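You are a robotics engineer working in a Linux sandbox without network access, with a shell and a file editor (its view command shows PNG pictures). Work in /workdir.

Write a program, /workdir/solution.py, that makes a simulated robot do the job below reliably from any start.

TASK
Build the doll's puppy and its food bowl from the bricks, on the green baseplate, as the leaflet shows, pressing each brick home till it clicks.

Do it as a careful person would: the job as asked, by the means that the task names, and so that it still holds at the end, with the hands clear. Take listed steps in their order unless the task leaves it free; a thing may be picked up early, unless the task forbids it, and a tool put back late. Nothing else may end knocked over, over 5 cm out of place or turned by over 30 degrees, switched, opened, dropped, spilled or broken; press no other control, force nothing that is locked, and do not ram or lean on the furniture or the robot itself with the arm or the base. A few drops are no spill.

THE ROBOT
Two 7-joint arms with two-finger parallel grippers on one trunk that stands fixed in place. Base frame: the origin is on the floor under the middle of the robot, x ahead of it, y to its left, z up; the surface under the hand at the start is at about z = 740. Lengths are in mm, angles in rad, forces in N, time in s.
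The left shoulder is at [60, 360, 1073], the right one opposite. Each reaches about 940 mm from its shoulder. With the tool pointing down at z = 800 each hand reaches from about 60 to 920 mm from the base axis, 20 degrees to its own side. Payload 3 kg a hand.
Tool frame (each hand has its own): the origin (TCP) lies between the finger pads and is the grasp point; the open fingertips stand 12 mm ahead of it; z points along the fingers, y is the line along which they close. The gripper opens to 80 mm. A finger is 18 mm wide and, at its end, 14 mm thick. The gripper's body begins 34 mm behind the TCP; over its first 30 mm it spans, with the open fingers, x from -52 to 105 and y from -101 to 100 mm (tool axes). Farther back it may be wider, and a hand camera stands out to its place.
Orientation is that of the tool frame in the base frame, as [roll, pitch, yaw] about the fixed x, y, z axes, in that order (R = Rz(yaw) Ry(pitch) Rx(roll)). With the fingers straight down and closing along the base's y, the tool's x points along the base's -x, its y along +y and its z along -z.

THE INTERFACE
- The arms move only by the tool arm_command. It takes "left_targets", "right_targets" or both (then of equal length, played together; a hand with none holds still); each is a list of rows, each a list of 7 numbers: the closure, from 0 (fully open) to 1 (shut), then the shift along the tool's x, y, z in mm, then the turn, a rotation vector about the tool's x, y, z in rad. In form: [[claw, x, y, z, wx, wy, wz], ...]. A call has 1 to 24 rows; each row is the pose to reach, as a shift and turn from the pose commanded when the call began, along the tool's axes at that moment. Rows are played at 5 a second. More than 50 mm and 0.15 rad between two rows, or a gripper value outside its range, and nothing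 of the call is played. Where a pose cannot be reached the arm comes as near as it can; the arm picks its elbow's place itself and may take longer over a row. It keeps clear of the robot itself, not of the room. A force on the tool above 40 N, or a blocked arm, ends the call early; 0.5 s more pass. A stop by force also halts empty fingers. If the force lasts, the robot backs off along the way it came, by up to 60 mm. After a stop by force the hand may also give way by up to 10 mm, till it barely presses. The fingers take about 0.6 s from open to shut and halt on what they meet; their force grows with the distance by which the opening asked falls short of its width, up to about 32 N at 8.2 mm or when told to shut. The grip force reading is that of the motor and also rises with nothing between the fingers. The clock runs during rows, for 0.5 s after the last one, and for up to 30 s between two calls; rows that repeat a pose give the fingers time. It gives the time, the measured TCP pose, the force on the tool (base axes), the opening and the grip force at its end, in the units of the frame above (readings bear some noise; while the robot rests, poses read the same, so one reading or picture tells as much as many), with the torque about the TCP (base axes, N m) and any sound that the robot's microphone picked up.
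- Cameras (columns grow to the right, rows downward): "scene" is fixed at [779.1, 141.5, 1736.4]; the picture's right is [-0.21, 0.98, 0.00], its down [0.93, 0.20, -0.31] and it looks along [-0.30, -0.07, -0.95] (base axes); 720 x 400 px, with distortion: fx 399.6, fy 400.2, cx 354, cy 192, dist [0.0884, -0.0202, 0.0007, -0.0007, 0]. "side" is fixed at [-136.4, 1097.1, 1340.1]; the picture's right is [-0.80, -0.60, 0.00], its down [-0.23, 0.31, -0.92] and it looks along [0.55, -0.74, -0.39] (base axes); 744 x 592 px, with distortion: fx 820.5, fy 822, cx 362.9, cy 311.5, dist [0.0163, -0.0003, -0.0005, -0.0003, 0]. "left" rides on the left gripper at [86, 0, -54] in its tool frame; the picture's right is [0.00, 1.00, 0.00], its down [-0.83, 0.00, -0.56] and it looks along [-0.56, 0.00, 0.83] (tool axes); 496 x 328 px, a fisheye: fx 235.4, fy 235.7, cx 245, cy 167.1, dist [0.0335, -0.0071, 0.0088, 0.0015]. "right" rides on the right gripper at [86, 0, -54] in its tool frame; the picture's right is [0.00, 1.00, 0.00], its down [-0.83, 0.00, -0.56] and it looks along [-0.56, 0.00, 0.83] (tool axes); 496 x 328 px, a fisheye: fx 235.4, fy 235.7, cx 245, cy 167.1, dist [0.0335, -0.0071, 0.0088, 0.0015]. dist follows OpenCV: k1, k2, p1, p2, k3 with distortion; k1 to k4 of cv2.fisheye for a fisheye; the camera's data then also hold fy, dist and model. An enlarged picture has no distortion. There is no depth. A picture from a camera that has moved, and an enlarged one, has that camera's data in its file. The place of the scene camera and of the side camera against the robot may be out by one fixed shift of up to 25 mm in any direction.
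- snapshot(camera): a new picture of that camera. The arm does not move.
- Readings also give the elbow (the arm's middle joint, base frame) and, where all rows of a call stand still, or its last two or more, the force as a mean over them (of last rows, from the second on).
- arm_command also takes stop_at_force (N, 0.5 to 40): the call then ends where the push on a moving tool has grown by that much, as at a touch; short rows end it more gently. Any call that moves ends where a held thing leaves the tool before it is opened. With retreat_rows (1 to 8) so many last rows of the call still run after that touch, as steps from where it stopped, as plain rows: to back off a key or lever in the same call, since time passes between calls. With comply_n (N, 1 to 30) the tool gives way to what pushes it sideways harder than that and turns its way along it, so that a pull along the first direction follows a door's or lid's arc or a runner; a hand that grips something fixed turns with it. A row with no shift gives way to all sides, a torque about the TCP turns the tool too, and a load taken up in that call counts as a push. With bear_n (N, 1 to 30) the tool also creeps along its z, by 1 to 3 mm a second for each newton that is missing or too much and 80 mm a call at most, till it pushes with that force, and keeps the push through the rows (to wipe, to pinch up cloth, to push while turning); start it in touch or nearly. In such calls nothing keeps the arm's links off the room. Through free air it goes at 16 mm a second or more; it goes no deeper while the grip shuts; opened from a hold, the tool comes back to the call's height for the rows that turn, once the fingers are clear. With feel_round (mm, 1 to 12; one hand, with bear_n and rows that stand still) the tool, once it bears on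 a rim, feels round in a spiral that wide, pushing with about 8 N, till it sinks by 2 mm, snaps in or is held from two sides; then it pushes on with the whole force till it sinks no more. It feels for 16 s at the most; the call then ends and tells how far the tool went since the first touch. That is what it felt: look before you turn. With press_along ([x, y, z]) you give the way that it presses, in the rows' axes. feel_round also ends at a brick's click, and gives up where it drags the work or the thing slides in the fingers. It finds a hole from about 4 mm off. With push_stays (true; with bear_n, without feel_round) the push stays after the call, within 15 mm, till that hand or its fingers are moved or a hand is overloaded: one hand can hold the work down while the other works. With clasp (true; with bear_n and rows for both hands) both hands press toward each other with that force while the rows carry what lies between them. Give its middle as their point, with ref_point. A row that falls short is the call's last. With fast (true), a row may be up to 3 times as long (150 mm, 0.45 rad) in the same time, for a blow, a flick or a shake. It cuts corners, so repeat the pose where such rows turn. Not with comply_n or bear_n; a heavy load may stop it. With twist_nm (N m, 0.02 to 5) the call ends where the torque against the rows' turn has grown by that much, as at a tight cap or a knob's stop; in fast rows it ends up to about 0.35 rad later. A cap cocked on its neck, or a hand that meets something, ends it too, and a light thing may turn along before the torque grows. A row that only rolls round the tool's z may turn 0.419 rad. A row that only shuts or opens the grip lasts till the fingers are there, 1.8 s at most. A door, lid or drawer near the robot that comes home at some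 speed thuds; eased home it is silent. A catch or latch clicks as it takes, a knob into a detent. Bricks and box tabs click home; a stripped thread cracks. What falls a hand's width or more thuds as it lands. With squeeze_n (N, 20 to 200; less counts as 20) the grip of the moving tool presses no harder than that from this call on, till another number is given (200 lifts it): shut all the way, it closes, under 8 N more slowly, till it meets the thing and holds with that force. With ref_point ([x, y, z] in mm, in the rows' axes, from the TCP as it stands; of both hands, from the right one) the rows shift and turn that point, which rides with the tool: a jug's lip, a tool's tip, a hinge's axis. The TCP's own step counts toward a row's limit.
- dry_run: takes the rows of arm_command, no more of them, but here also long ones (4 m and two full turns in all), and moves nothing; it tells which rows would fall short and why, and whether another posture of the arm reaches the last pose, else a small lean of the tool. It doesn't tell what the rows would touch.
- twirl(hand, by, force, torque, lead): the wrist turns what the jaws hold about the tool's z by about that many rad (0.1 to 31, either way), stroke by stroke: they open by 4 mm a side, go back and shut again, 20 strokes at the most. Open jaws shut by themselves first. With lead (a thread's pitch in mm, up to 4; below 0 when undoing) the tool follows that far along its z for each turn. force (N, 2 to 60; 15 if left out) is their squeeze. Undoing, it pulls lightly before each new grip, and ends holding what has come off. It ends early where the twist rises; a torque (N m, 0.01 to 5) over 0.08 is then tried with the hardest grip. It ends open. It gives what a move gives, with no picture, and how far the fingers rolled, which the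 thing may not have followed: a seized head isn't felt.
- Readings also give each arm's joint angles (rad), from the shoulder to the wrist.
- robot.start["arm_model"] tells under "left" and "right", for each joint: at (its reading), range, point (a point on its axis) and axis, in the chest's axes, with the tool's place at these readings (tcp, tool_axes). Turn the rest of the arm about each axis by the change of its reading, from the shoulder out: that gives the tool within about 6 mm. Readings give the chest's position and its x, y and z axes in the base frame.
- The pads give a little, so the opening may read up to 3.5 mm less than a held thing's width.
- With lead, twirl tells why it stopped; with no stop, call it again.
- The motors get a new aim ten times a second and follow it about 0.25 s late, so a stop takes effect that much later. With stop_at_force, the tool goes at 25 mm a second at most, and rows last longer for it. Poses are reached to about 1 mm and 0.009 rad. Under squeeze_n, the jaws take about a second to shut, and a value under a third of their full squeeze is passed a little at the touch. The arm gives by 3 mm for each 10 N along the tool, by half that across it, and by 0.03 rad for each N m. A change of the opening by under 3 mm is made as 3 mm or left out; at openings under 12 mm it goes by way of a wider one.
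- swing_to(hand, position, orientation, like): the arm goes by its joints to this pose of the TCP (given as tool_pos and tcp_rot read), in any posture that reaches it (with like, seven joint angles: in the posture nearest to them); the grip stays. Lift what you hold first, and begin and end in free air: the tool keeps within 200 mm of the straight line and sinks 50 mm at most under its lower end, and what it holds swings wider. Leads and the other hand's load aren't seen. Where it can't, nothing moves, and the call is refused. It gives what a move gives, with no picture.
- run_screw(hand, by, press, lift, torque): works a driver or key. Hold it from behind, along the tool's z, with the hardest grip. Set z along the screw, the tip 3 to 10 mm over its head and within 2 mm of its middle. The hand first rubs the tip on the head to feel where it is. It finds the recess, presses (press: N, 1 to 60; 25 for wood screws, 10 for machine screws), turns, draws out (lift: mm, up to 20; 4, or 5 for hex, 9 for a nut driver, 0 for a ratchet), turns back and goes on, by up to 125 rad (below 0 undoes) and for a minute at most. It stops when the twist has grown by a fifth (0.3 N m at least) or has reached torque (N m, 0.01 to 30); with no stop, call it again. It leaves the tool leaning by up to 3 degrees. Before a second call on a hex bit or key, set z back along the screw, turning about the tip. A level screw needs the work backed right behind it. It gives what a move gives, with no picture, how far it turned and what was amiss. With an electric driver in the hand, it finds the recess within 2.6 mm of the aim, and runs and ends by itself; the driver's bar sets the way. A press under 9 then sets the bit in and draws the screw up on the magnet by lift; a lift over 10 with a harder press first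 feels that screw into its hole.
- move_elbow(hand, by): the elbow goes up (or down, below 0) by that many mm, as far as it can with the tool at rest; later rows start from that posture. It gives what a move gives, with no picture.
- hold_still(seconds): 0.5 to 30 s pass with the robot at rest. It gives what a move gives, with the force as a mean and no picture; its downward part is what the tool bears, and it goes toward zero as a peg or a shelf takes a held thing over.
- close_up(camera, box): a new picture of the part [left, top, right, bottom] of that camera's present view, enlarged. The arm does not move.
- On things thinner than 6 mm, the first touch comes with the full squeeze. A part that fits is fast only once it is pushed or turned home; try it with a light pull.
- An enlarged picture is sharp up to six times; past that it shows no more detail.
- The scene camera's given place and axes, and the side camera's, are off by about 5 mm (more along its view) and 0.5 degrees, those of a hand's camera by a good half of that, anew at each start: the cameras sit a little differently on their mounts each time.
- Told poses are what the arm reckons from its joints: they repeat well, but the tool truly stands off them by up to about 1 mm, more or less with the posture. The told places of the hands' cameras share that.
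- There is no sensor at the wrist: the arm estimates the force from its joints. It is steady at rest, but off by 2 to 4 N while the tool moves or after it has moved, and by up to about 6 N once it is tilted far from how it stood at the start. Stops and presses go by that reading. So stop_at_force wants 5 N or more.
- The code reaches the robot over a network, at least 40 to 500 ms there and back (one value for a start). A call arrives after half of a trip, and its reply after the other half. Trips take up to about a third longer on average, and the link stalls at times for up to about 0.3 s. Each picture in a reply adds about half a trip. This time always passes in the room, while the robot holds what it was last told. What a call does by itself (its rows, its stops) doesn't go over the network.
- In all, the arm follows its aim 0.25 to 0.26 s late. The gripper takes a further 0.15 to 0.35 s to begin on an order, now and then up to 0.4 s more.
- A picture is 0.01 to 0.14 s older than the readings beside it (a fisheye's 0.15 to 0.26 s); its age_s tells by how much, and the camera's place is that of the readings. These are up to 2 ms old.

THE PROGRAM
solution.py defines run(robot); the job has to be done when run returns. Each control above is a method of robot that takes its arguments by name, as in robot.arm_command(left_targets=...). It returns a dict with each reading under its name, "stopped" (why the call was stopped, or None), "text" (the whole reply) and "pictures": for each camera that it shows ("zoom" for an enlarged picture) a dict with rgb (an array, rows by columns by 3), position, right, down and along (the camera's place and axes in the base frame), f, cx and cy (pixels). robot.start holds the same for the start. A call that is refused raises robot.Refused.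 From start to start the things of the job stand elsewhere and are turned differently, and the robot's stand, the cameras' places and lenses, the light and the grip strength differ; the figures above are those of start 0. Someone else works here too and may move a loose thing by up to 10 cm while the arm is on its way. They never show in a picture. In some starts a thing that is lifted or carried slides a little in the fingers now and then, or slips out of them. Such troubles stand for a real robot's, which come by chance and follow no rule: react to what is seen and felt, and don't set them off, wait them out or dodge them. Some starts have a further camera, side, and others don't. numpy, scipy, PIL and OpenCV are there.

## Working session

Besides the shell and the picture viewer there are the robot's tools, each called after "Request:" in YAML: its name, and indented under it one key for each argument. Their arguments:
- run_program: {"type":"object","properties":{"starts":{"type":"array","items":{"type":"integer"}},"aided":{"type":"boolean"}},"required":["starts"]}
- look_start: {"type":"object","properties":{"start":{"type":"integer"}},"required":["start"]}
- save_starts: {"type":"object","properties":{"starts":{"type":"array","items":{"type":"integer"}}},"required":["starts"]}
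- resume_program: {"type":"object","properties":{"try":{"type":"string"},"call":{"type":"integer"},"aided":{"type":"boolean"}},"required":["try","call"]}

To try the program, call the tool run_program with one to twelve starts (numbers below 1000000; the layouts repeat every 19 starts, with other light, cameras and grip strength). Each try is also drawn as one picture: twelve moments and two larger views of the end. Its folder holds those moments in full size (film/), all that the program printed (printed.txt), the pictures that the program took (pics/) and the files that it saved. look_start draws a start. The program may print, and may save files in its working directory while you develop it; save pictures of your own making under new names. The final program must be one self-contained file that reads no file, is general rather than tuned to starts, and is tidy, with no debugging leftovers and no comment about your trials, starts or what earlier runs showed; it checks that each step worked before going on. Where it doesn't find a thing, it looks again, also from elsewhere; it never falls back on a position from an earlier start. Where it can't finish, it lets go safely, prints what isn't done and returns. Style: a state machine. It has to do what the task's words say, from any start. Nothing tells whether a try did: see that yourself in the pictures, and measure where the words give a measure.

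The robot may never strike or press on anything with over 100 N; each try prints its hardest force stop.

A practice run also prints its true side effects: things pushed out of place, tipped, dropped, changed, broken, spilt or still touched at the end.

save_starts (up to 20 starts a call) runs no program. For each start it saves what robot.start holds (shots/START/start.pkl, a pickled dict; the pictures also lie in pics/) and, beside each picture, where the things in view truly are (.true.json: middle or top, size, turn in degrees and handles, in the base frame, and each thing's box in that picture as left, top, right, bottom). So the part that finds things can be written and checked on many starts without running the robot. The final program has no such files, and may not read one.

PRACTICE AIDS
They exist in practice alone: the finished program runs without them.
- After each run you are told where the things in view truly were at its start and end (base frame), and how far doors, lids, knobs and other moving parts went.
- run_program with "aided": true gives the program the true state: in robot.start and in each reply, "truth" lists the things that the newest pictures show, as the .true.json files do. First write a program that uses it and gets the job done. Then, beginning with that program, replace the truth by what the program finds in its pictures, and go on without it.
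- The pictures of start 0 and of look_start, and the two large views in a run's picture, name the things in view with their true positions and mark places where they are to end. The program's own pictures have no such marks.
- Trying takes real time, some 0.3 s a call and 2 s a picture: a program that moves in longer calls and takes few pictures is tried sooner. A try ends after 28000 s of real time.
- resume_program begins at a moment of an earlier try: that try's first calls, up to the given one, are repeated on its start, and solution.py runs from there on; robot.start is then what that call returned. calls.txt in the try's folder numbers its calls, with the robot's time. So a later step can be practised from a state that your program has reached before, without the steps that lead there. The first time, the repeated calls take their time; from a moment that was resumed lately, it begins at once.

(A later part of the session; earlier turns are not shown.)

```bash
cd /workdir && cat src/d_arm.py src/c_strays.py
```

```text
# ---------------------------------------------------------------- the arms

UPPER_ARM, FOREARM, WRIST_BEHIND, WRIST_ASIDE = 326.5, 392.5, 207.0, 88.0
LEAST_BEND = -0.24
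ROLL_MIDDLE, ROLL_SPAN = 0.785, 2.865
ROWS_PER_CALL, ROW_SHIFT, ROW_TURN, FINEST_TURN = 24, 42.0, 0.13, 0.0055
RESTING_JOINTS = [-0.41, -0.63, 0.0, 2.69, 0.0, 1.09, -0.41]
OUTWARD_YIELD = 0.12


class Trouble(Exception):
    """A step did not work out."""


def camera_pose(picture):
    left, _, right = np.linalg.svd(np.stack([picture["right"], picture["down"], picture["along"]], 1))
    pose = shift(*picture["position"])
    pose[:3, :3] = left @ right
    return pose


class Hand:
    """One arm with its gripper and its camera; pose is where the tool is, aim where it was sent."""

    def __init__(self, robot, side, heard):
        self.robot, self.side, self.heard = robot, side, heard
        self.sign = 1 if side == "left" else -1
        self.shoulder = np.array([60.0, 360.0 * self.sign, 1073.0])
        self.rest = shift(380, 500 * self.sign, 1060) @ FINGERS_DOWN
        self.opening = WIDEST
        self.note(robot.start)
        self.aim = self.pose
        self.lens = robot.start["pictures"][side]
        self.mount = inverse(self.pose) @ camera_pose(self.lens)

    def note(self, reply):
        self.pose = shift(*reply[self.side + "_tool_pos"])
        self.pose[:3, :3] = Rotation.from_euler("xyz", reply[self.side + "_tcp_rot"]).as_matrix()
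        self.width = reply[self.side + "_width"]
        self.push = reply[self.side + "_wrist_force"][2]
        self.elbow_drift = abs(reply[self.side + "_joint angles"][2])
        self.listen(reply)

    def listen(self, reply):
        sounds = " ".join(line for line in reply["text"].splitlines() if line.startswith("heard"))
        self.heard.update({sound: sounds.count(sound) for sound in ("click", "pop")})

    def azimuth(self, point):
        return np.arctan2(point[1] - self.shoulder[1], point[0] - self.shoulder[0])

    def roll(self, pose):
        """How far the last joint stands from the middle of its range in a pose."""
        x, y, _ = ((self.shoulder - pose[:3, 3]) * [1, 1, pose[2, 2] ** 4]) @ pose[:3, :3]
        return wrap(np.arctan2(y, x) + self.sign * ROLL_MIDDLE)

    def slack(self, pose):
        """How far a pose lies inside the arm's reach and the ranges of its wrist, in mm."""
        x, y, z = apply(inverse(pose), self.shoulder)
        aside, behind = np.hypot(x, y) - WRIST_ASIDE, -z - WRIST_BEHIND
        stretch = np.hypot(aside, behind)
        cosine = (stretch ** 2 + FOREARM ** 2 - UPPER_ARM ** 2) / (2 * stretch * FOREARM)
        bend = np.arctan2(aside, behind) - np.arccos(min(cosine, 1.0))
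        return min(UPPER_ARM + FOREARM - stretch, stretch - 220, 200 * (bend - LEAST_BEND),
                   200 * (ROLL_SPAN - 0.15 - abs(self.roll(pose))))

    def side_lean(self, pose):
        """How far the tool leans out of the arm's own plane; the elbow has to swing out for that."""
        return abs((turn(z=-self.azimuth(pose[:3, 3])) @ pose)[1, 2])

    def within_reach(self, pose):
        """The pose, drawn toward the arm's easy range as far as need be."""
        for _ in range(15):
            if self.slack(pose) < 20:
                pose = shift(*0.1 * ([480, 200 * self.sign] - pose[:2, 3])) @ pose
        return pose

    def line(self, start, end, stride=ROW_SHIFT):
        """Poses on a straight line, turning the way that keeps the last joint in its range."""
        a, b = start[:3, 3], end[:3, 3]
        swing = self.azimuth(b) - self.azimuth(a)
        spin = self.roll(end) - self.roll(start)
        spin += wrap(heading(end) - heading(start) - swing - spin)
        tilt = offset(turn(z=swing + spin) @ start, end)[3:]
        count = np.linalg.norm(b - a) / stride
        count = int(max(count, (abs(spin) + 1.5 * abs(swing) + np.linalg.norm(tilt)) / ROW_TURN)) + 1
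        poses = []
        for part in np.arange(1, count + 1) / count:
            point = a + part * (b - a)
            pose = turn(z=self.azimuth(point) - self.azimuth(a) + part * spin) @ start @ turn(*(part * tilt))
            pose[:3, 3] = point
            poses.append(pose)
        return poses

    def route(self, *stops, stride=ROW_SHIFT):
        """Poses through the given stops, with a short rest at each."""
        poses = []
        for start, end in zip((self.aim, *stops), stops):
            poses += self.line(start, end, stride) + [end]
        return poses

    def play(self, poses, **options):
        for first in range(0, len(poses), ROWS_PER_CALL):
            part = poses[first:first + ROWS_PER_CALL]
            rows = [[1 - self.opening / WIDEST, *map(float, offset(self.aim, pose))] for pose in part]
            reply = self.robot.arm_command(**{self.side + "_targets": rows}, **options)
            self.note(reply)
            self.aim = self.pose if reply["stopped"] else part[-1]
            if reply["stopped"]:
                raise Trouble(f"the {self.side} hand was {reply['stopped']}")

    def move(self, *stops, stride=ROW_SHIFT, **options):
        """Goes through free air and makes sure of having got to the last stop."""
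        self.play(self.route(*stops, stride=stride), **options)
        if self.misses(stops[-1]):
            self.aim = self.pose
            self.raise_elbow()
            self.play(self.route(stops[-1]), stop_at_force=10)
        if self.misses(stops[-1]):
            self.aim = self.pose
            raise Trouble(f"the {self.side} hand fell short")
        self.aim = moved(self.aim, offset(self.aim, self.pose) / 2)

    def misses(self, pose):
        return np.linalg.norm(offset(self.pose, pose) * [1, 1, 1, 100, 100, 100]) > 5

    def come_to_rest(self):
        self.note(self.robot.hold_still(seconds=0.5))
        self.aim = self.pose

    def raise_elbow(self):
        """Undoes the elbow's sideways drift, which would in time run the shoulder into its stop."""
        if self.elbow_drift > 0.45:
            self.note(self.robot.move_elbow(hand=self.side, by=200))
            self.aim = self.pose

    def untwist(self):
        """Brings the resting arm back into its natural posture, if there is a way."""
        self.raise_elbow()
        if self.elbow_drift > 0.5:
            angles = Rotation.from_matrix(self.rest[:3, :3]).as_euler("xyz")
            with suppress(self.robot.Refused):
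                self.note(self.robot.swing_to(hand=self.side, position=self.rest[:3, 3].tolist(),
                                              orientation=angles.tolist(), like=RESTING_JOINTS))
            self.aim = self.pose

    def nudge(self, wanted):
        """Corrects the aim by what the pose is off; turns finer than the arm's steps are left out."""
        error = offset(self.pose, wanted)
        error[3:] *= np.abs(error[3:]) > FINEST_TURN
        self.play([moved(self.aim, error)] * 2)

    def sink(self, depth, aside=(0.0, 0.0)):
        """Lowers the aim slowly; against something, the arm's give makes this a push."""
        self.play(self.route(shift(*aside, -depth) @ self.aim, stride=2.0))

    def bear_down(self, depth):
        """Pushes harder, or eases off, making up for the way the arm yields outward under load."""
        azimuth = self.azimuth(self.pose[:3, 3])
        self.sink(depth, -OUTWARD_YIELD * depth * np.array([np.cos(azimuth), np.sin(azimuth)]))

    def touch_down(self, pose, short=2.5, stride=ROW_SHIFT):
        """Goes slowly to a pose next to something, and is content with a touch that far short of it."""
        try:
            self.move(pose, stride=stride, stop_at_force=9)
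        except Trouble:
            if np.linalg.norm(offset(self.pose, pose)[:3]) > short:
                raise

    def set_opening(self, opening):
        self.opening = float(np.clip(opening, 0, WIDEST))
        self.play([self.aim])

    def fisheye_pixels(self, points):
        x, y, z = apply(inverse(self.pose @ self.mount), points).T
        aside = np.hypot(x, y) + 1e-9
        angle = np.arctan2(aside, z)
        bent = angle * (1 + sum(k * angle ** (2 * n) for n, k in enumerate(self.lens["dist"], 1)))
        return np.c_[self.lens["cx"] + self.lens["f"] * bent * x / aside,
                     self.lens["cy"] + self.lens["fy"] * bent * y / aside]

    def photograph(self, points, margin=0.0):
        """An enlarged picture that shows the points and a margin (mm) round them."""
        pixels = self.fisheye_pixels(points)
        distance = np.linalg.norm(np.mean(points, axis=0) - (self.pose @ self.mount)[:3, 3])
        border = margin * self.lens["f"] / distance
        size = np.array(self.lens["rgb"].shape[1::-1])
        low = np.clip(pixels.min(0) - border, 0, size - 30)
        high = np.clip(pixels.max(0) + border, low + 30, size)
        reply = self.robot.close_up(camera=self.side, box=[*map(float, low), *map(float, high)])
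        self.listen(reply)
        picture = reply["pictures"]["zoom"]
        centre = picture["cx"], picture["cy"]
        return View(picture["rgb"], self.pose @ self.mount, picture["f"], centre, (self.pose, self.width))

    def photograph_table(self, low, high):
        """A plan view of a rectangle of the table, from as many pictures as it takes to be sharp."""
        cuts = [np.linspace(a, b, int(np.ceil((b - a) / 270)) + 1) for a, b in zip(low, high)]
        views = []
        for xs, ys in product(*(list(zip(cut, cut[1:])) for cut in cuts)):
            tile = list(product(np.linspace(*xs, 3), np.linspace(*ys, 3), [TABLE]))
            views.append(self.photograph(np.array(tile), 6.0))
        return plan_view(views, low, high)

    def calibrate(self):
        """Corrects the camera's place on the hand by how it sees the finger pads."""
        sightings = []
        for opening in (WIDEST, WIDEST / 2):
            self.set_opening(opening)
            edges = pad_edges(self.width)
            sightings.append((self.photograph(apply(self.pose, edges.points), 14.0), edges))
        seen = search_pose(*sightings[-1], self.pose, [10, 10, 10, 0, 0, 0], 1.0)
        for window in (1.5, 0.6):
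            seen = refine_pose(sightings, seen, self.pose, [5, 5, 5, 0.006, 0.006, 0.006], window)
        if min(support(view, edges, seen) for view, edges in sightings) < 0.45:
            return False
        self.mount = inverse(seen) @ self.pose @ self.mount
        return True


# ---------------------------------------------------------------- finding a piece that may lie anyhow

FACES_UP = [turn(x=count * QUARTER) for count in range(4)] + [turn(y=QUARTER), turn(y=-QUARTER)]
# What each colour may be taken for, in the shade of a piece's own hollow for instance.
SHADES = {"white": ["white"], "orange": ["orange", "red"], "yellow": ["yellow", "orange"], "red": ["red"],
          "pink": ["pink", "red"], "blue": ["blue"], "brown": ["brown", "black"], "black": ["black", "brown"]}


def values_at(image, view, points):
    pixels = np.int32(np.rint(view.project(points)))
    inside = view.contains(pixels, 0)
    return image[pixels[..., 1] * inside, pixels[..., 0] * inside] * inside


def unexplained(view, mask, kind, known):
    """The part of a mask of a kind's colour that the known pieces do not account for."""
    alike = [piece.body for piece in known if piece.kind.colour in SHADES[kind.colour]]
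    return mask > cv2.dilate(silhouettes(view, alike), disc(3))


def coloured_spaces(views, masks, kind, place, known):
    """Clouds of points round a place that have a kind's colour from every side, the largest first."""
    bodies = [piece.body for piece in known]
    top = max([TABLE + 30] + [pose[2, 3] + shape.top for shape, pose in bodies])
    grid = np.moveaxis(np.mgrid[-90:91:3, -90:91:3, TABLE + 1:top + 36:3], 0, -1) + [*place[:2], 0]
    votes = sum(np.float32(values_at(unexplained(view, mask, kind, known), view, grid))
                for view, mask in zip(views, masks))
    likely = votes > 1.5
    for view, mask in zip(views, masks):
        votes[likely] -= in_sight(view, grid[likely], bodies) > values_at(mask, view, grid[likely])
    votes = ndimage.gaussian_filter(np.maximum(votes - 1.5, 0), 1.0)
    regions, count = ndimage.label(votes > 0.25 * votes.max())
    sizes = ndimage.sum(votes, regions, np.arange(count + 1))
    return [grid[regions == index] for index in 1 + np.argsort(-sizes[1:])[:3] if sizes[index] > 10]


def likely_axes(views, masks, count=4):
    """The sets of three square axes along which most of the edges inside the masks run."""
    frames = Rotation.random(40000, random_state=0).as_matrix()
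    directions = frames[:5000, :, 2]
    votes = np.zeros(len(directions))
    for view, mask in zip(views, masks):
        across, down, grain = view.slopes(1.0)
        xx, xy, yy = ((a * b).sum(-1) for a, b in ((across, across), (across, down), (down, down)))
        rows, columns = np.nonzero(mask & (xx + yy > 4 * grain ** 2))
        rows, columns = (index[::len(index) // 1000 + 1] for index in (rows, columns))
        angle = 0.5 * np.arctan2(2 * xy, xx - yy)[rows, columns]
        rays = np.c_[(np.c_[columns, rows] - view.centre) / view.focal, np.ones(len(rows))]
        normals = np.cross(rays, np.c_[-np.sin(angle), np.cos(angle), 0 * angle])
        local = np.float32(directions @ view.pose[:3, :3])
        off, along = (local @ np.float32(v.T / np.linalg.norm(v, axis=1)) for v in (normals, rays))
        votes += np.sqrt(np.exp(-off ** 2 / (0.005 * (1.001 - along ** 2))).sum(1) / (len(rows) + 100))
    nearest = cKDTree(np.vstack([directions, -directions])).query(frames.swapaxes(1, 2))[1]
    frames = frames[np.argsort(-votes[nearest % len(directions)].sum(1))]
    for _ in range(count):
        pose = np.eye(4)
        pose[:3, :3] = frames[0]
        yield pose
        frames = frames[np.abs(frames[0].T @ frames).max(1).min(1) < 0.985]


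def best_shift(sightings, masks, pose, reach):
    """The evidence and the pose after the shift that lays the most edges on edges in the masks."""
    shifts = np.stack(np.meshgrid(*(np.arange(-most, most, 1.6) for most in reach)), -1).reshape(-1, 3)
    shifts = shifts @ pose[:3, :3].T
    total = np.zeros(len(shifts))
    for (view, edges), mask in zip(sightings, masks):
        some = edges[::len(edges) // 70 + 1]
        points = apply(pose, some.points) + shifts[:, None]
        votes = edge_votes(view, view.project(points), in_picture(view, some, pose)[1], 1.5)
        total += (votes * values_at(mask, view, points) - FAINT).sum(1) * len(edges) / max(len(some), 1)
    return total.max(), shift(*shifts[total.argmax()]) @ pose


def fit_stray(views, masks, kind, space, bodies):
    """The evidence for the piece, turned any way, that the pictures bear out best near a cloud of points."""
    shape, middle = kind.shape, space.mean(0)

    def sightings(pose):
        return [(view, visible_edges(view, [(shape, np.eye(4))], pose, bodies)) for view in views]

    masks = [cv2.dilate(mask, disc(1.5 * view.scale(middle))) for view, mask in zip(views, masks)]
    near = [mask & cv2.dilate(covered_by(view, [space]), disc(7 * view.scale(middle)))
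            for view, mask in zip(views, masks)]
    guesses = [shift(*middle) @ axes @ face @ turn(z=angle) @ shift(*-shape.middle)
               for axes in likely_axes(views, near) for face in FACES_UP
               for angle in np.arange(0, shape.period - 0.1, QUARTER)]
    reach = 8 + 0.45 * np.r_[shape.half, shape.height]
    guesses = sorted((best_shift(sightings(pose), masks, pose, reach) for pose in guesses), key=lambda fit: -fit[0])
    fits = []
    for _, pose in guesses[:10]:
        for window in (3.0, 2.2, 1.5):
            pose = refine_pose(sightings(pose), pose, pose, [5, 5, 5, 0.2, 0.2, 0.2], window)
        counts, supports = np.transpose([
            (len(edges), support(view, edges, refine_pose([(view, edges)], pose, pose, [0.7] * 3 + [0.004] * 3)))
            for view, edges in sightings(pose)])
        fits.append((counts @ (supports - FAINT), Piece(kind, pose, counts @ supports / (counts.sum() + 20))))
    find_stray.dbg = space, near, fits, guesses
    return max(fits, key=lambda fit: fit[0])


def find_stray(views, kind, place, known):
    """The piece of a kind that pictures from several sides show near a place among known pieces, if any."""
    known = [piece for piece in known if apart(piece.pose, shift(*place)) < 200]
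    masks = [labelled(colour_labels(view), SHADES[kind.colour]) for view in views]
    for space in coloured_spaces(views, masks, kind, place, known):
        evidence, piece = fit_stray(views, masks, kind, space, [other.body for other in known])
        if piece.score > CLEARLY and evidence > 80:
            if piece.pose[2, 2] > np.cos(0.05) and abs(piece.pose[2, 3] - TABLE) < 2.0:
                piece.pose = levelled(piece.pose, TABLE)
            return piece
    return None


def suspect_places(scans, kind, last, known):
    """Where plan views show a kind's colour with no known piece to account for it, and its last place."""
    ranked = [(80.0, last)]
    for plan, labels in scans:
        scale = plan.scale([0, 0, TABLE])
        mask = np.uint8(unexplained(plan, labelled(labels, SHADES[kind.colour]), kind, known))
        mask = cv2.morphologyEx(cv2.morphologyEx(mask, cv2.MORPH_CLOSE, disc(scale)), cv2.MORPH_OPEN, disc(2 * scale))
        _, _, stats, centres = cv2.connectedComponentsWithStats(mask)
        for area, centre in zip(stats[1:, cv2.CC_STAT_AREA] / scale ** 2, centres[1:]):
            place = plan.on_plane(centre, TABLE + 10)
            if 60 < area < 4 * kind.shape.area:
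                ranked.append((np.linalg.norm((place - last)[:2]) / 2 + 40 * abs(np.log(area / kind.shape.area)), place))
    places = []
    for _, place in sorted(ranked, key=lambda entry: entry[0]):
        if all(np.linalg.norm((place - other)[:2]) > 35 for other in places):
            places.append(place)
    return places[:5]
```

```bash
cd /workdir && cat src/b_vision.py src/c_finding.py
```

```text
# ---------------------------------------------------------------- fitting edges in pictures

BINS = 12


class View:
    """A picture without distortion, its camera's pose (x right, y down, z ahead) and its gripper (pose, opening)."""

    def __init__(self, rgb, pose, focal, centre, gripper):
        self.rgb, self.pose, self.focal, self.centre = rgb, pose, focal, np.asarray(centre, float)
        self.gripper = gripper
        self.eye = pose[:3, 3]
        self.matrix = np.array([[focal, 0, centre[0]], [0, focal, centre[1]], [0, 0, 1.0]])
        self._slopes, self._votes = {}, {}

    def project(self, points):
        local = apply(inverse(self.pose), points)
        return self.centre + self.focal * local[..., :2] / np.maximum(local[..., 2:], 1.0)

    def on_plane(self, pixels, z):
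        pixels = np.asarray(pixels, float)
        rays = np.concatenate([(pixels - self.centre) / self.focal, np.ones_like(pixels[..., :1])], -1)
        rays = rays @ self.pose[:3, :3].T
        return self.eye + rays * (z - self.eye[2]) / rays[..., 2:]

    def contains(self, pixels, margin=3):
        size = np.array(self.rgb.shape[1::-1])
        return np.all((pixels >= margin) & (pixels < size - margin), axis=-1)

    def crop(self, rows, columns):
        centre = self.centre - [columns.start, rows.start]
        return View(self.rgb[rows, columns], self.pose, self.focal, centre, self.gripper)

    def scale(self, point):
        """Pixels per mm at a point."""
        return self.focal / ((point - self.eye) @ self.pose[:3, 2])

    def slopes(self, blur):
        """The colour gradients and the strength that sets an edge apart from the grain."""
        if blur not in self._slopes:
            tone = np.log(cv2.GaussianBlur(self.rgb.astype(np.float32), (0, 0), blur) + 24.0)
            across = cv2.Sobel(tone, cv2.CV_32F, 1, 0, scale=blur / 8)
            down = cv2.Sobel(tone, cv2.CV_32F, 0, 1, scale=blur / 8)
            grain = np.median(np.sqrt((across[::3, ::3] ** 2 + down[::3, ::3] ** 2).sum(-1)))
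            self._slopes[blur] = across, down, 0.012 + 1.5 * float(grain)
        return self._slopes[blur]

    def votes(self, blur):
        """For each edge direction, how much each pixel looks like such an edge (0 to 1)."""
        if blur not in self._votes:
            across, down, grain = self.slopes(blur)
            xx, xy, yy = ((a * b).sum(-1) for a, b in ((across, across), (across, down), (down, down)))
            maps = []
            for angle in np.arange(BINS) * np.pi / BINS:
                c, s = np.float32(np.cos(angle)), np.float32(np.sin(angle))
                normal = np.maximum(c * c * xx + 2 * c * s * xy + s * s * yy, 0)
                maps.append(normal / (normal + 4 * np.maximum(xx + yy - normal, 0) + grain ** 2))
            self._votes[blur] = np.stack(maps)
        return self._votes[blur]


def shaded_by_solid(planes, eye, points):
    """Which points a convex solid hides from the eye."""
    start = planes[:, :3] @ eye - planes[:, 3] + 0.08
    rate = (points - eye) @ planes[:, :3].T
    cross = -start / np.where(np.abs(rate) < 1e-9, 1e-9, rate)
    enter = np.where(rate < 0, cross, 0).max(1)
    leave = np.where(rate >= 0, cross, 1).min(1)
    return enter < np.minimum(leave, 1)


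def shaded_by_piece(shape, pose, eye, points):
    back = inverse(pose)
    eye, points = apply(back, eye), apply(back, points)
    hidden = shaded_by_solid(shape.planes, eye, points)
    if len(shape.studs) and eye[2] > shape.top:
        low, high = shape.studs.min(0), shape.studs.max(0)
        for z in np.linspace(shape.height, shape.top, 3):
            below = points[:, 2] < min(z + 0.01, shape.top - 0.1)
            part = (z - eye[2]) / np.minimum(points[:, 2:] - eye[2], -1e-6)
            at = eye[:2] + part * (points[:, :2] - eye[:2])
            stud = np.clip(low + np.round((at - low) / PITCH) * PITCH, low, high)
            hidden |= below & (np.linalg.norm(at - stud, axis=1) < STUD_RADII[0] + 0.3)
    return hidden


def in_picture(view, edges, pose):
    """The edges' pixels, their unit normals, and the pixels' derivatives by the body's six motions."""
    to_camera = inverse(view.pose) @ pose
    local = apply(to_camera, edges.points)
    depth = np.maximum(local[:, 2], 1.0)
    flat = local[:, :2] / depth[:, None]
    axes = to_camera[:3, :3]
    by_shift = (axes[:2] - flat[:, :, None] * axes[2]) * (view.focal / depth)[:, None, None]
    by_turn = np.cross(edges.points[:, None, :], by_shift)
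    along = np.einsum("nij,nj->ni", by_shift, edges.directions)
    normals = along[:, ::-1] * [1, -1] / (np.linalg.norm(along, axis=1, keepdims=True) + 1e-9)
    return view.centre + view.focal * flat, normals, np.concatenate([by_shift, by_turn], 2)


def in_sight(view, points, bodies):
    """Which points lie in a picture and are hidden neither by its gripper nor by the bodies (shape, pose)."""
    seen = view.contains(view.project(points))
    for shape, pose in bodies:
        seen[seen] = ~shaded_by_piece(shape, pose, view.eye, points[seen])
    back = inverse(view.gripper[0])
    for ranges in finger_blocks(view.gripper[1]) + [PALM]:
        planes = block(*ranges) + [0, 0, 0, 0.5]
        seen[seen] = ~shaded_by_solid(planes, apply(back, view.eye), apply(back, points[seen]))
    return seen


def visible_edges(view, parts, pose, others=()):
    """The edges that a view shows of a body made of parts (shape, pose in the body), among other bodies."""
    edges = Edges.joined([shape.edges_facing(apply(inverse(pose @ at), view.eye)).placed(at) for shape, at in parts])
    return edges[in_sight(view, apply(pose, edges.points), [(shape, pose @ at) for shape, at in parts] + list(others))]


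def edge_votes(view, pixels, normals, blur):
    """The picture's support for edges at the given pixels; any leading axes are kept."""
    votes = view.votes(blur)
    bins = np.round(np.arctan2(normals[:, 1], normals[:, 0]) * BINS / np.pi).astype(int) % BINS
    column = np.clip(np.rint(pixels[..., 0]).astype(np.int32), 0, votes.shape[2] - 1)
    row = np.clip(np.rint(pixels[..., 1]).astype(np.int32), 0, votes.shape[1] - 1)
    return votes[bins, row, column]


def blur_for(pixels):
    return min((1.0, 1.5, 2.2, 3.2, 4.5), key=lambda blur: abs(blur - pixels))


def search_pose(view, edges, pose, reach, spacing=0.7, most=260):
    """The best supported pose on a grid; reach gives the range of each of the six motions."""
    edges = edges[np.unique(np.linspace(0, len(edges) - 1, most).astype(int))]
    scale = view.scale(apply(pose, edges.points.mean(0)))
    lever = np.sqrt((edges.points ** 2).sum(1).mean())
    steps = np.r_[[spacing] * 3, [1.3 * spacing / lever] * 3]
    axes = [np.arange(-np.ceil(r / s), np.ceil(r / s) + 1) * s for r, s in zip(reach, steps)]
    shifts = np.stack(np.meshgrid(*axes[:3]), -1).reshape(-1, 3)
    best, best_score = pose, -np.inf
    for angles in np.stack(np.meshgrid(*axes[3:]), -1).reshape(-1, 3):
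        turned = pose @ turn(*angles)
        _, normals, _ = in_picture(view, edges, turned)
        points = apply(turned, edges.points) + (shifts @ pose[:3, :3].T)[:, None]
        score = edge_votes(view, view.project(points), normals, blur_for(0.45 * spacing * scale)).mean(1)
        if score.max() > best_score:
            best, best_score = pose @ shift(*shifts[score.argmax()]) @ turn(*angles), score.max()
    return best


def nearest_edges(view, pixels, normals, window, blur):
    """How far along its normal each sample lies from the picture's edge, and that edge's weight."""
    across, down, grain = view.slopes(blur)
    reach = np.linspace(-window, window, 2 * int(np.ceil(window / 0.6)) + 1)
    at = (pixels[:, None] + reach[:, None] * normals[:, None]).astype(np.float32)
    gx, gy = (cv2.remap(image, at[..., 0], at[..., 1], cv2.INTER_LINEAR) for image in (across, down))
    nx, ny = normals[:, 0, None, None], normals[:, 1, None, None]
    strength = ((gx * nx + gy * ny) ** 2).sum(-1)
    quality = strength / (strength + 4 * ((gx * ny - gy * nx) ** 2).sum(-1) + grain ** 2)
    strength = np.sqrt(strength)
    peak = (strength[:, 1:-1] >= strength[:, :-2]) & (strength[:, 1:-1] > strength[:, 2:])
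    merit = peak * (quality * strength ** 0.3 * np.exp(-(reach / window) ** 2))[:, 1:-1]
    rows, index = np.arange(len(pixels)), merit.argmax(1) + 1
    before, top, after = (strength[rows, index + k] for k in (-1, 0, 1))
    between = np.clip(0.5 * (after - before) / (2 * top - before - after + 1e-9), -0.5, 0.5)
    return reach[index] + between * (reach[1] - reach[0]), quality[rows, index] * peak.any(1)


def refine_pose(sightings, pose, prior, spread, window=1.0):
    """Least-squares pose from (view, edges) pairs, held to a prior pose by the given spread."""
    stiffness = np.diag(1.0 / np.square(spread))
    for width in window * np.array([1.0, 1.0, 0.7, 0.7, 0.5, 0.5]):
        matrix, pull = stiffness.copy(), stiffness @ offset(pose, prior)
        for view, edges in (sighting for sighting in sightings if len(sighting[1])):
            scale = view.scale(apply(pose, edges.points.mean(0)))
            pixels, normals, motion = in_picture(view, edges, pose)
            reach = max(width * scale, 1.8)
            error, weight = nearest_edges(view, pixels, normals, reach, blur_for(0.15 * scale))
            rows = np.einsum("ni,nij->nj", normals, motion)
            weight = weight / (1 + (error / (0.4 * reach)) ** 2) / (0.6 * scale) ** 2
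            matrix += rows.T @ (rows * weight[:, None])
            pull += rows.T @ (error * weight)
        pose = moved(pose, np.linalg.solve(matrix, pull))
    return pose


def support(view, edges, pose):
    """How well the picture bears out the edges at this pose, from 0 to 1."""
    if len(edges) < 8:
        return 0.0
    scale = view.scale(apply(pose, edges.points.mean(0)))
    pixels, normals, _ = in_picture(view, edges, pose)
    near = max(0.3 * scale, 1.1)
    error, weight = nearest_edges(view, pixels, normals, 2 * near, blur_for(0.15 * scale))
    return float(np.mean(weight * np.exp(-0.5 * (error / near) ** 2)))


def balanced_support(view, edges, pose):
    """Support in which studs and outer edges count alike, as studs also match one row off."""
    groups = [group for group in (edges[edges.on_stud], edges[~edges.on_stud]) if len(group) >= 8]
    return float(np.prod([support(view, group, pose) for group in groups]) ** (1 / len(groups))) if groups else 0.0


# ---------------------------------------------------------------- finding things on the table


def plan_view(views, low, high, grain=0.5):
    """Pictures taken from one place, joined into one that looks straight down on the table.

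    It spans the rectangle from low to high (x, y) at the given mm per pixel, with the
    base's y to the right and its x downward.  What no picture shows stays black.
    """
    eye = views[0].eye
    pose = np.array([[0, 1, 0, eye[0]], [1, 0, 0, eye[1]], [0, 0, -1, eye[2]], [0, 0, 0, 1.0]])
    rows, columns = ((np.asarray(high) - low) / grain).astype(int)
    plan = View(None, pose, (eye[2] - TABLE) / grain, (eye[:2] - low)[::-1] / grain, views[0].gripper)
    total, weight = np.zeros((rows, columns, 3), np.float32), np.zeros((rows, columns), np.float32)
    for view in views:
        mapping = plan.matrix @ pose[:3, :3].T @ view.pose[:3, :3] @ np.linalg.inv(view.matrix)
        inside = np.zeros(view.rgb.shape[:2], np.uint8)
        inside[2:-2, 2:-2] = view.rgb[2:-2, 2:-2].any(-1)
        share = np.minimum(cv2.distanceTransform(inside, cv2.DIST_C, 3), 20)
        share = cv2.warpPerspective(share, mapping, (columns, rows))
        shrink = 0.4 * grain * view.focal / (eye[2] - TABLE)
        source = cv2.GaussianBlur(view.rgb, (0, 0), shrink) if shrink > 0.6 else view.rgb
        total += cv2.warpPerspective(source, mapping, (columns, rows)) * share[..., None]
        weight += share
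    plan.rgb = (total / np.maximum(weight, 1e-6)[..., None]).astype(np.uint8)
    return plan


# Each colour as it looks beside wood of the first colour, with its range from shade to full light.
PALETTE = [("wood", (170, 135, 100), 0.5, 1.5), ("wood", (112, 80, 56), 0.65, 1.2),
           ("white", (176, 158, 154), 0.5, 1.6), ("orange", (178, 63, 7), 0.6, 1.45),
           ("yellow", (190, 113, 4), 0.55, 1.45), ("brown", (86, 37, 17), 0.4, 1.4),
           ("red", (125, 9, 8), 0.35, 1.6), ("pink", (195, 80, 112), 0.5, 1.4),
           ("blue", (14, 34, 105), 0.35, 1.7), ("green", (14, 70, 22), 0.4, 1.8),
           ("black", (29, 21, 23), 0.3, 1.8)]
COLOURS = [*dict.fromkeys(entry[0] for entry in PALETTE), "unseen"]
WOOD, UNSEEN = COLOURS.index("wood"), COLOURS.index("unseen")
FAMILIES = [("white",), ("orange",), ("yellow",), ("brown", "black"), ("red",), ("pink",), ("blue",)]
FAINT, FAIRLY, CLEARLY = 0.25, 0.36, 0.42
LEAFLET_HEIGHT, LEAFLET_LEAN = 310.0, np.radians(28)
LOW_CLUTTER, TALL_CLUTTER = 30.0, 70.0


def colour_table():
    """The nearest palette colour for every RGB value, in steps of four."""
    samples = [(COLOURS.index(name), np.array(rgb) * light) for name, rgb, dim, bright in PALETTE
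               for light in np.geomspace(dim, bright, 14)]
    tree = cKDTree(np.log(np.array([rgb for _, rgb in samples]) + 30.0))
    cube = np.moveaxis(np.mgrid[2:320:4, 2:320:4, 2:320:4], 0, -1)
    return np.array([index for index, _ in samples], np.uint8)[tree.query(np.log(cube + 30.0))[1]]


COLOUR_TABLE = colour_table()


def wood_colour(rgb):
    """The table's colour in a picture that shows a good deal of it."""
    pixels = cv2.blur(rgb, (5, 5))[::4, ::4].reshape(-1, 3).astype(float)
    pixels = pixels[(pixels.min(1) > 20) & (pixels.max(1) < 250)]
    tint = np.log(pixels[:, [0, 2]] / pixels[:, 1:2])
    middle = np.array([0.28, -0.33])
    for radius in (0.17, 0.13, 0.1, 0.1):
        near = np.linalg.norm(tint - middle, axis=1) < radius
        if near.sum() < 50:
            return np.array(PALETTE[0][1], float)
        middle = np.median(tint[near], axis=0)
    return np.median(pixels[near], axis=0)


def colour_labels(view):
    """The colour of each pixel as an index of COLOURS; the fingers count as unseen."""
    balanced = cv2.GaussianBlur(view.rgb, (0, 0), 1.0) * (PALETTE[0][1] / wood_colour(view.rgb))
    steps = np.minimum(balanced / 4, len(COLOUR_TABLE) - 1).astype(int)
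    labels = cv2.medianBlur(COLOUR_TABLE[steps[..., 0], steps[..., 1], steps[..., 2]], 5)
    tool, opening = view.gripper
    fingers = covered_by(view, [apply(tool, list(product(*ranges))) for ranges in finger_blocks(opening + 1)])
    labels[cv2.dilate(fingers | ~view.rgb.any(-1), disc(2)) > 0] = UNSEEN
    return labels


def labelled(labels, colours):
    return np.uint8(np.isin(labels, [COLOURS.index(colour) for colour in colours]))


def disc(radius):
    return cv2.getStructuringElement(cv2.MORPH_ELLIPSE, (2 * int(round(radius)) + 1,) * 2)


def outline(view, shape, pose):
    return cv2.convexHull(np.int32(np.rint(view.project(apply(pose, shape.hull)))))[:, 0]


def covered_by(view, hulls):
    """The pixels that lie inside any of the given sets of points."""
    mask = np.zeros(view.rgb.shape[:2], np.uint8)
    for hull in hulls:
        cv2.fillConvexPoly(mask, cv2.convexHull(np.int32(np.rint(view.project(hull)))), 1)
    return mask


def silhouettes(view, bodies):
    return covered_by(view, [apply(pose, shape.hull) for shape, pose in bodies])


def match_outline(plan, blob, shape):
    """The upright poses in which a shape's outline covers a blob best."""
    rows, columns = np.nonzero(blob)
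    spot = plan.on_plane([columns.mean(), rows.mean()], TABLE + shape.height / 2)
    pad = int(np.linalg.norm(shape.half) * plan.scale(spot)) + 25
    gain = np.float32(blob[rows.min():rows.max() + 1, columns.min():columns.max() + 1]) - 0.5
    gain = cv2.copyMakeBorder(gain, pad, pad, pad, pad, cv2.BORDER_CONSTANT, value=-0.5)[::2, ::2]
    corner = np.array([columns.min(), rows.min()]) - pad
    poses, scores = [], []
    for yaw in np.arange(0, shape.period, np.pi / 24):
        pose = level(*spot[:2], TABLE, yaw)
        polygon = outline(plan, shape, pose)
        origin = polygon.min(0)
        stamp = np.zeros((np.ptp(polygon, axis=0) // 2 + 1)[::-1], np.float32)
        cv2.fillConvexPoly(stamp, (polygon - origin) // 2, 1.0)
        _, score, _, at = cv2.minMaxLoc(cv2.matchTemplate(gain, stamp, cv2.TM_CCORR))
        slide = plan.on_plane([corner + 2 * np.array(at), origin], TABLE + shape.height / 2)
        poses.append(shift(*(slide[0] - slide[1])) @ pose)
        scores.append(score)
    scores = np.array(scores)
    peaks = np.flatnonzero((scores >= np.roll(scores, 1)) & (scores > np.roll(scores, -1)))
    return [poses[i] for i in sorted(peaks, key=lambda i: -scores[i])[:4] if scores[i] > 0.75 * scores.max()]


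def fit_standing(view, parts, pose, reach, others=()):
    """The pose and the score of a body that stands on the table near a given pose."""
    spacing = max(0.7, reach / 8)
    edges = visible_edges(view, parts, pose, others)
    if len(edges) < 20:
        return pose, 0.0
    pose = search_pose(view, edges, pose, [reach, reach, 0, 0, 0, 0.1], spacing)
    edges = visible_edges(view, parts, pose, others)
    pose = refine_pose([(view, edges)], pose, pose, [3, 3, 0.5, 1e-5, 1e-5, 0.2], 1.5 * spacing)
    return pose, balanced_support(view, edges, pose)


def fit_piece(view, kind, pose, reach, others=()):
    pose, score = fit_standing(view, [(kind.shape, np.eye(4))], pose, reach, others)
    doubt = support(view, kind.shape.absent_studs, pose)
    if not len(kind.shape.studs):
        doubt = max(doubt, support(view, kind.shape.underside, raised(pose, kind.shape.height)))
    return Piece(kind, levelled(pose, TABLE), score * (1 - doubt))


def best_row(view, parts, pose, others=()):
    """A baseplate's pose, or one a stud's pitch off it if the picture holds more evidence for that."""
    poses = [pose @ shift(PITCH * x, PITCH * y) for x, y in ((0, 0), (1, 0), (-1, 0), (0, 1), (0, -1))]
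    edges = [visible_edges(view, parts, at, others) for at in poses]
    evidence = np.array([len(seen) * (support(view, seen, at) - FAINT) for seen, at in zip(edges, poses)])
    evidence[0] += 0.04 * abs(evidence[0])
    return poses[evidence.argmax()]


def find_baseplate(plan, labels, parts, former):
    """The pose and the score of the baseplate, with what is built on it, in a plan view."""
    scale = plan.scale([0, 0, TABLE])
    green = cv2.morphologyEx(labelled(labels, ["green"]), cv2.MORPH_OPEN, disc(3 * scale))
    bridged = cv2.dilate(green, np.ones((int(45 * scale),) * 2, np.uint8))
    count, blobs = cv2.connectedComponents(bridged)
    guesses = [] if former is None else [former]
    for blob in ((blobs == index) & green for index in range(1, count)):
        if 0.35 < blob.sum() / (BASEPLATE.shape.area * scale ** 2) < 1.5:
            filled = cv2.fillConvexPoly(np.zeros_like(green), cv2.convexHull(cv2.findNonZero(blob)), 1)
            guesses += match_outline(plan, filled, BASEPLATE.shape)

    def in_view(pose):
        return plan.contains(outline(plan, BASEPLATE.shape, pose), -4 * scale).all()

    fits = [(None, 0.0)]
    for pose in filter(in_view, guesses):
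        pose = pose if former is None else Piece(BASEPLATE, pose).pose_like(former)
        for _ in range(5):
            fitted, score = fit_standing(plan, parts, pose, 8.0)
            pose = best_row(plan, parts, fitted)
            if apart(pose, fitted) < 1:
                fits.append((pose, score * in_view(pose)))
                break
    return max(fits, key=lambda fit: fit[1])


def find_pieces(plan, labels):
    """The pieces that stand on the wood in a plan view."""
    scale = plan.scale([0, 0, TABLE])
    found = []
    for family in FAMILIES:
        kinds = [kind for kind in KINDS if kind.colour in family]
        areas = [kind.shape.area * scale ** 2 for kind in kinds]
        mask = cv2.morphologyEx(labelled(labels, family), cv2.MORPH_CLOSE, disc(1.5 * scale))
        for _ in range(3):
            mask = cv2.morphologyEx(mask, cv2.MORPH_OPEN, disc(3 * scale))
            _, blobs, stats, _ = cv2.connectedComponentsWithStats(mask)
            mask[:] = 0
            for index, (left, top, width, height, area) in enumerate(stats[1:], 1):
                if not 0.5 * min(areas) < area < 4 * max(areas):
                    continue
                margin = int(30 * scale)
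                window = (slice(max(top - margin, 0), top + height + margin),
                          slice(max(left - margin, 0), left + width + margin))
                view, blob = plan.crop(*window), np.uint8(blobs[window] == index)
                pieces = explain_blob(view, labels[window], blob, kinds)
                best = max(pieces, key=lambda piece: piece.score, default=None)
                if best is not None and best.score > FAINT:
                    found.append(best)
                    mask[window] |= blob > cv2.dilate(silhouettes(view, [best.body]), disc(2 * scale))
    return found


def is_gone(plan, labels, piece):
    """Whether a plan view shows bare wood where a piece was."""
    wood = labels[silhouettes(plan, [piece.body]) > 0] == WOOD
    return wood.sum() > 0.4 * cv2.contourArea(outline(plan, *piece.body))


def explain_blob(plan, labels, blob, kinds):
    """The pieces that may account for a blob of colour, scored by edges, colour and extent."""
    scale = plan.scale([0, 0, TABLE])
    for kind in kinds:
        if blob.sum() < 0.5 * kind.shape.area * scale ** 2:
            continue
        for pose in match_outline(plan, blob, kind.shape):
            piece = fit_piece(plan, kind, pose, 3.0)
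            if not plan.contains(outline(plan, *piece.body)).all():
                continue
            inside = silhouettes(plan, [piece.body])
            rim = cv2.dilate(inside, disc(5 * scale)) > cv2.dilate(inside, disc(1.5 * scale))
            if np.mean(labels[rim] == WOOD) < 0.35 or np.mean(labels[rim] == UNSEEN) > 0.1:
                continue
            own_colour = np.mean(labels[inside > 0] == COLOURS.index(kind.colour))
            piece.score *= (0.3 + 0.45 * blob[inside > 0].mean() + 0.25 * own_colour) * (1 - blob[rim].mean())
            yield piece


def columns_over(points, height):
    """Points that fill the space from the table up to a height over the given places."""
    return np.vstack([points + [0, 0, up] for up in np.linspace(0, height, int(height / 10) + 1)])


def find_leaflets(plan, labels, behind):
    """Points on the large white boards that stand on the table beyond a given x and lean back."""
    scale = plan.scale([0, 0, TABLE])
    white = cv2.morphologyEx(labelled(labels, ["white"]), cv2.MORPH_OPEN, disc(1.5 * scale))
    _, blobs, stats, _ = cv2.connectedComponentsWithStats(white)
    points, covered = [np.empty((0, 3))], np.zeros_like(white)
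    for index in 1 + np.flatnonzero(stats[1:, cv2.CC_STAT_AREA] > 5000 * scale ** 2):
        hull = cv2.convexHull(cv2.findNonZero(np.uint8(blobs == index)))
        cv2.fillConvexPoly(covered, hull, 1)
        corners = plan.on_plane(cv2.approxPolyDP(hull, 3 * scale, True)[:, 0], TABLE)
        for a, b in zip(corners, np.roll(corners, 1, axis=0)):
            back = np.array([b[1] - a[1], a[0] - b[0], 0]) / np.linalg.norm(b - a)
            back *= np.sign(back @ (corners.mean(0) - a))
            front = np.rint(plan.project(np.linspace(a, b, 9) - 6 * back)).astype(int)
            on_wood = plan.contains(front).sum() > 4 and np.mean(
                [labels[row, column] == WOOD for column, row in front[plan.contains(front)]]) > 0.5
            if back[0] > 0.8 and np.linalg.norm(b - a) > 40 and max(a[0], b[0]) > behind and on_wood:
                foot = np.linspace(a, b, int(np.linalg.norm(b - a) / 10) + 2)
                rise = back * np.sin(LEAFLET_LEAN) + [0, 0, np.cos(LEAFLET_LEAN)]
                points += [foot + rise * length for length in np.arange(0, LEAFLET_HEIGHT, 10.0)]
    return np.vstack(points), covered


def find_clutter(plan, labels, explained):
    """Points that bound whatever else stands on the table; brightly coloured things count as tall."""
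    scale = plan.scale([0, 0, TABLE])
    free = cv2.dilate(explained, disc(9 * scale)) == 0
    stride = int(7 * scale)
    points = []
    for names, height, width in ((("brown", "black"), LOW_CLUTTER, 1.5),
                                 (("yellow", "pink", "red", "orange", "green", "blue"), TALL_CLUTTER, 4)):
        mask = cv2.morphologyEx(labelled(labels, names) & free, cv2.MORPH_OPEN, disc(width * scale))
        _, blobs, stats, _ = cv2.connectedComponentsWithStats(mask)
        mask &= stats[blobs, cv2.CC_STAT_AREA] > 100 * scale ** 2
        rims = cv2.findContours(mask, cv2.RETR_EXTERNAL, cv2.CHAIN_APPROX_NONE)[0]
        pixels = np.vstack([np.empty((0, 2))] + [rim[::stride, 0] for rim in rims])
        points.append(columns_over(plan.on_plane(pixels, TABLE), height))
    return np.vstack(points)
```

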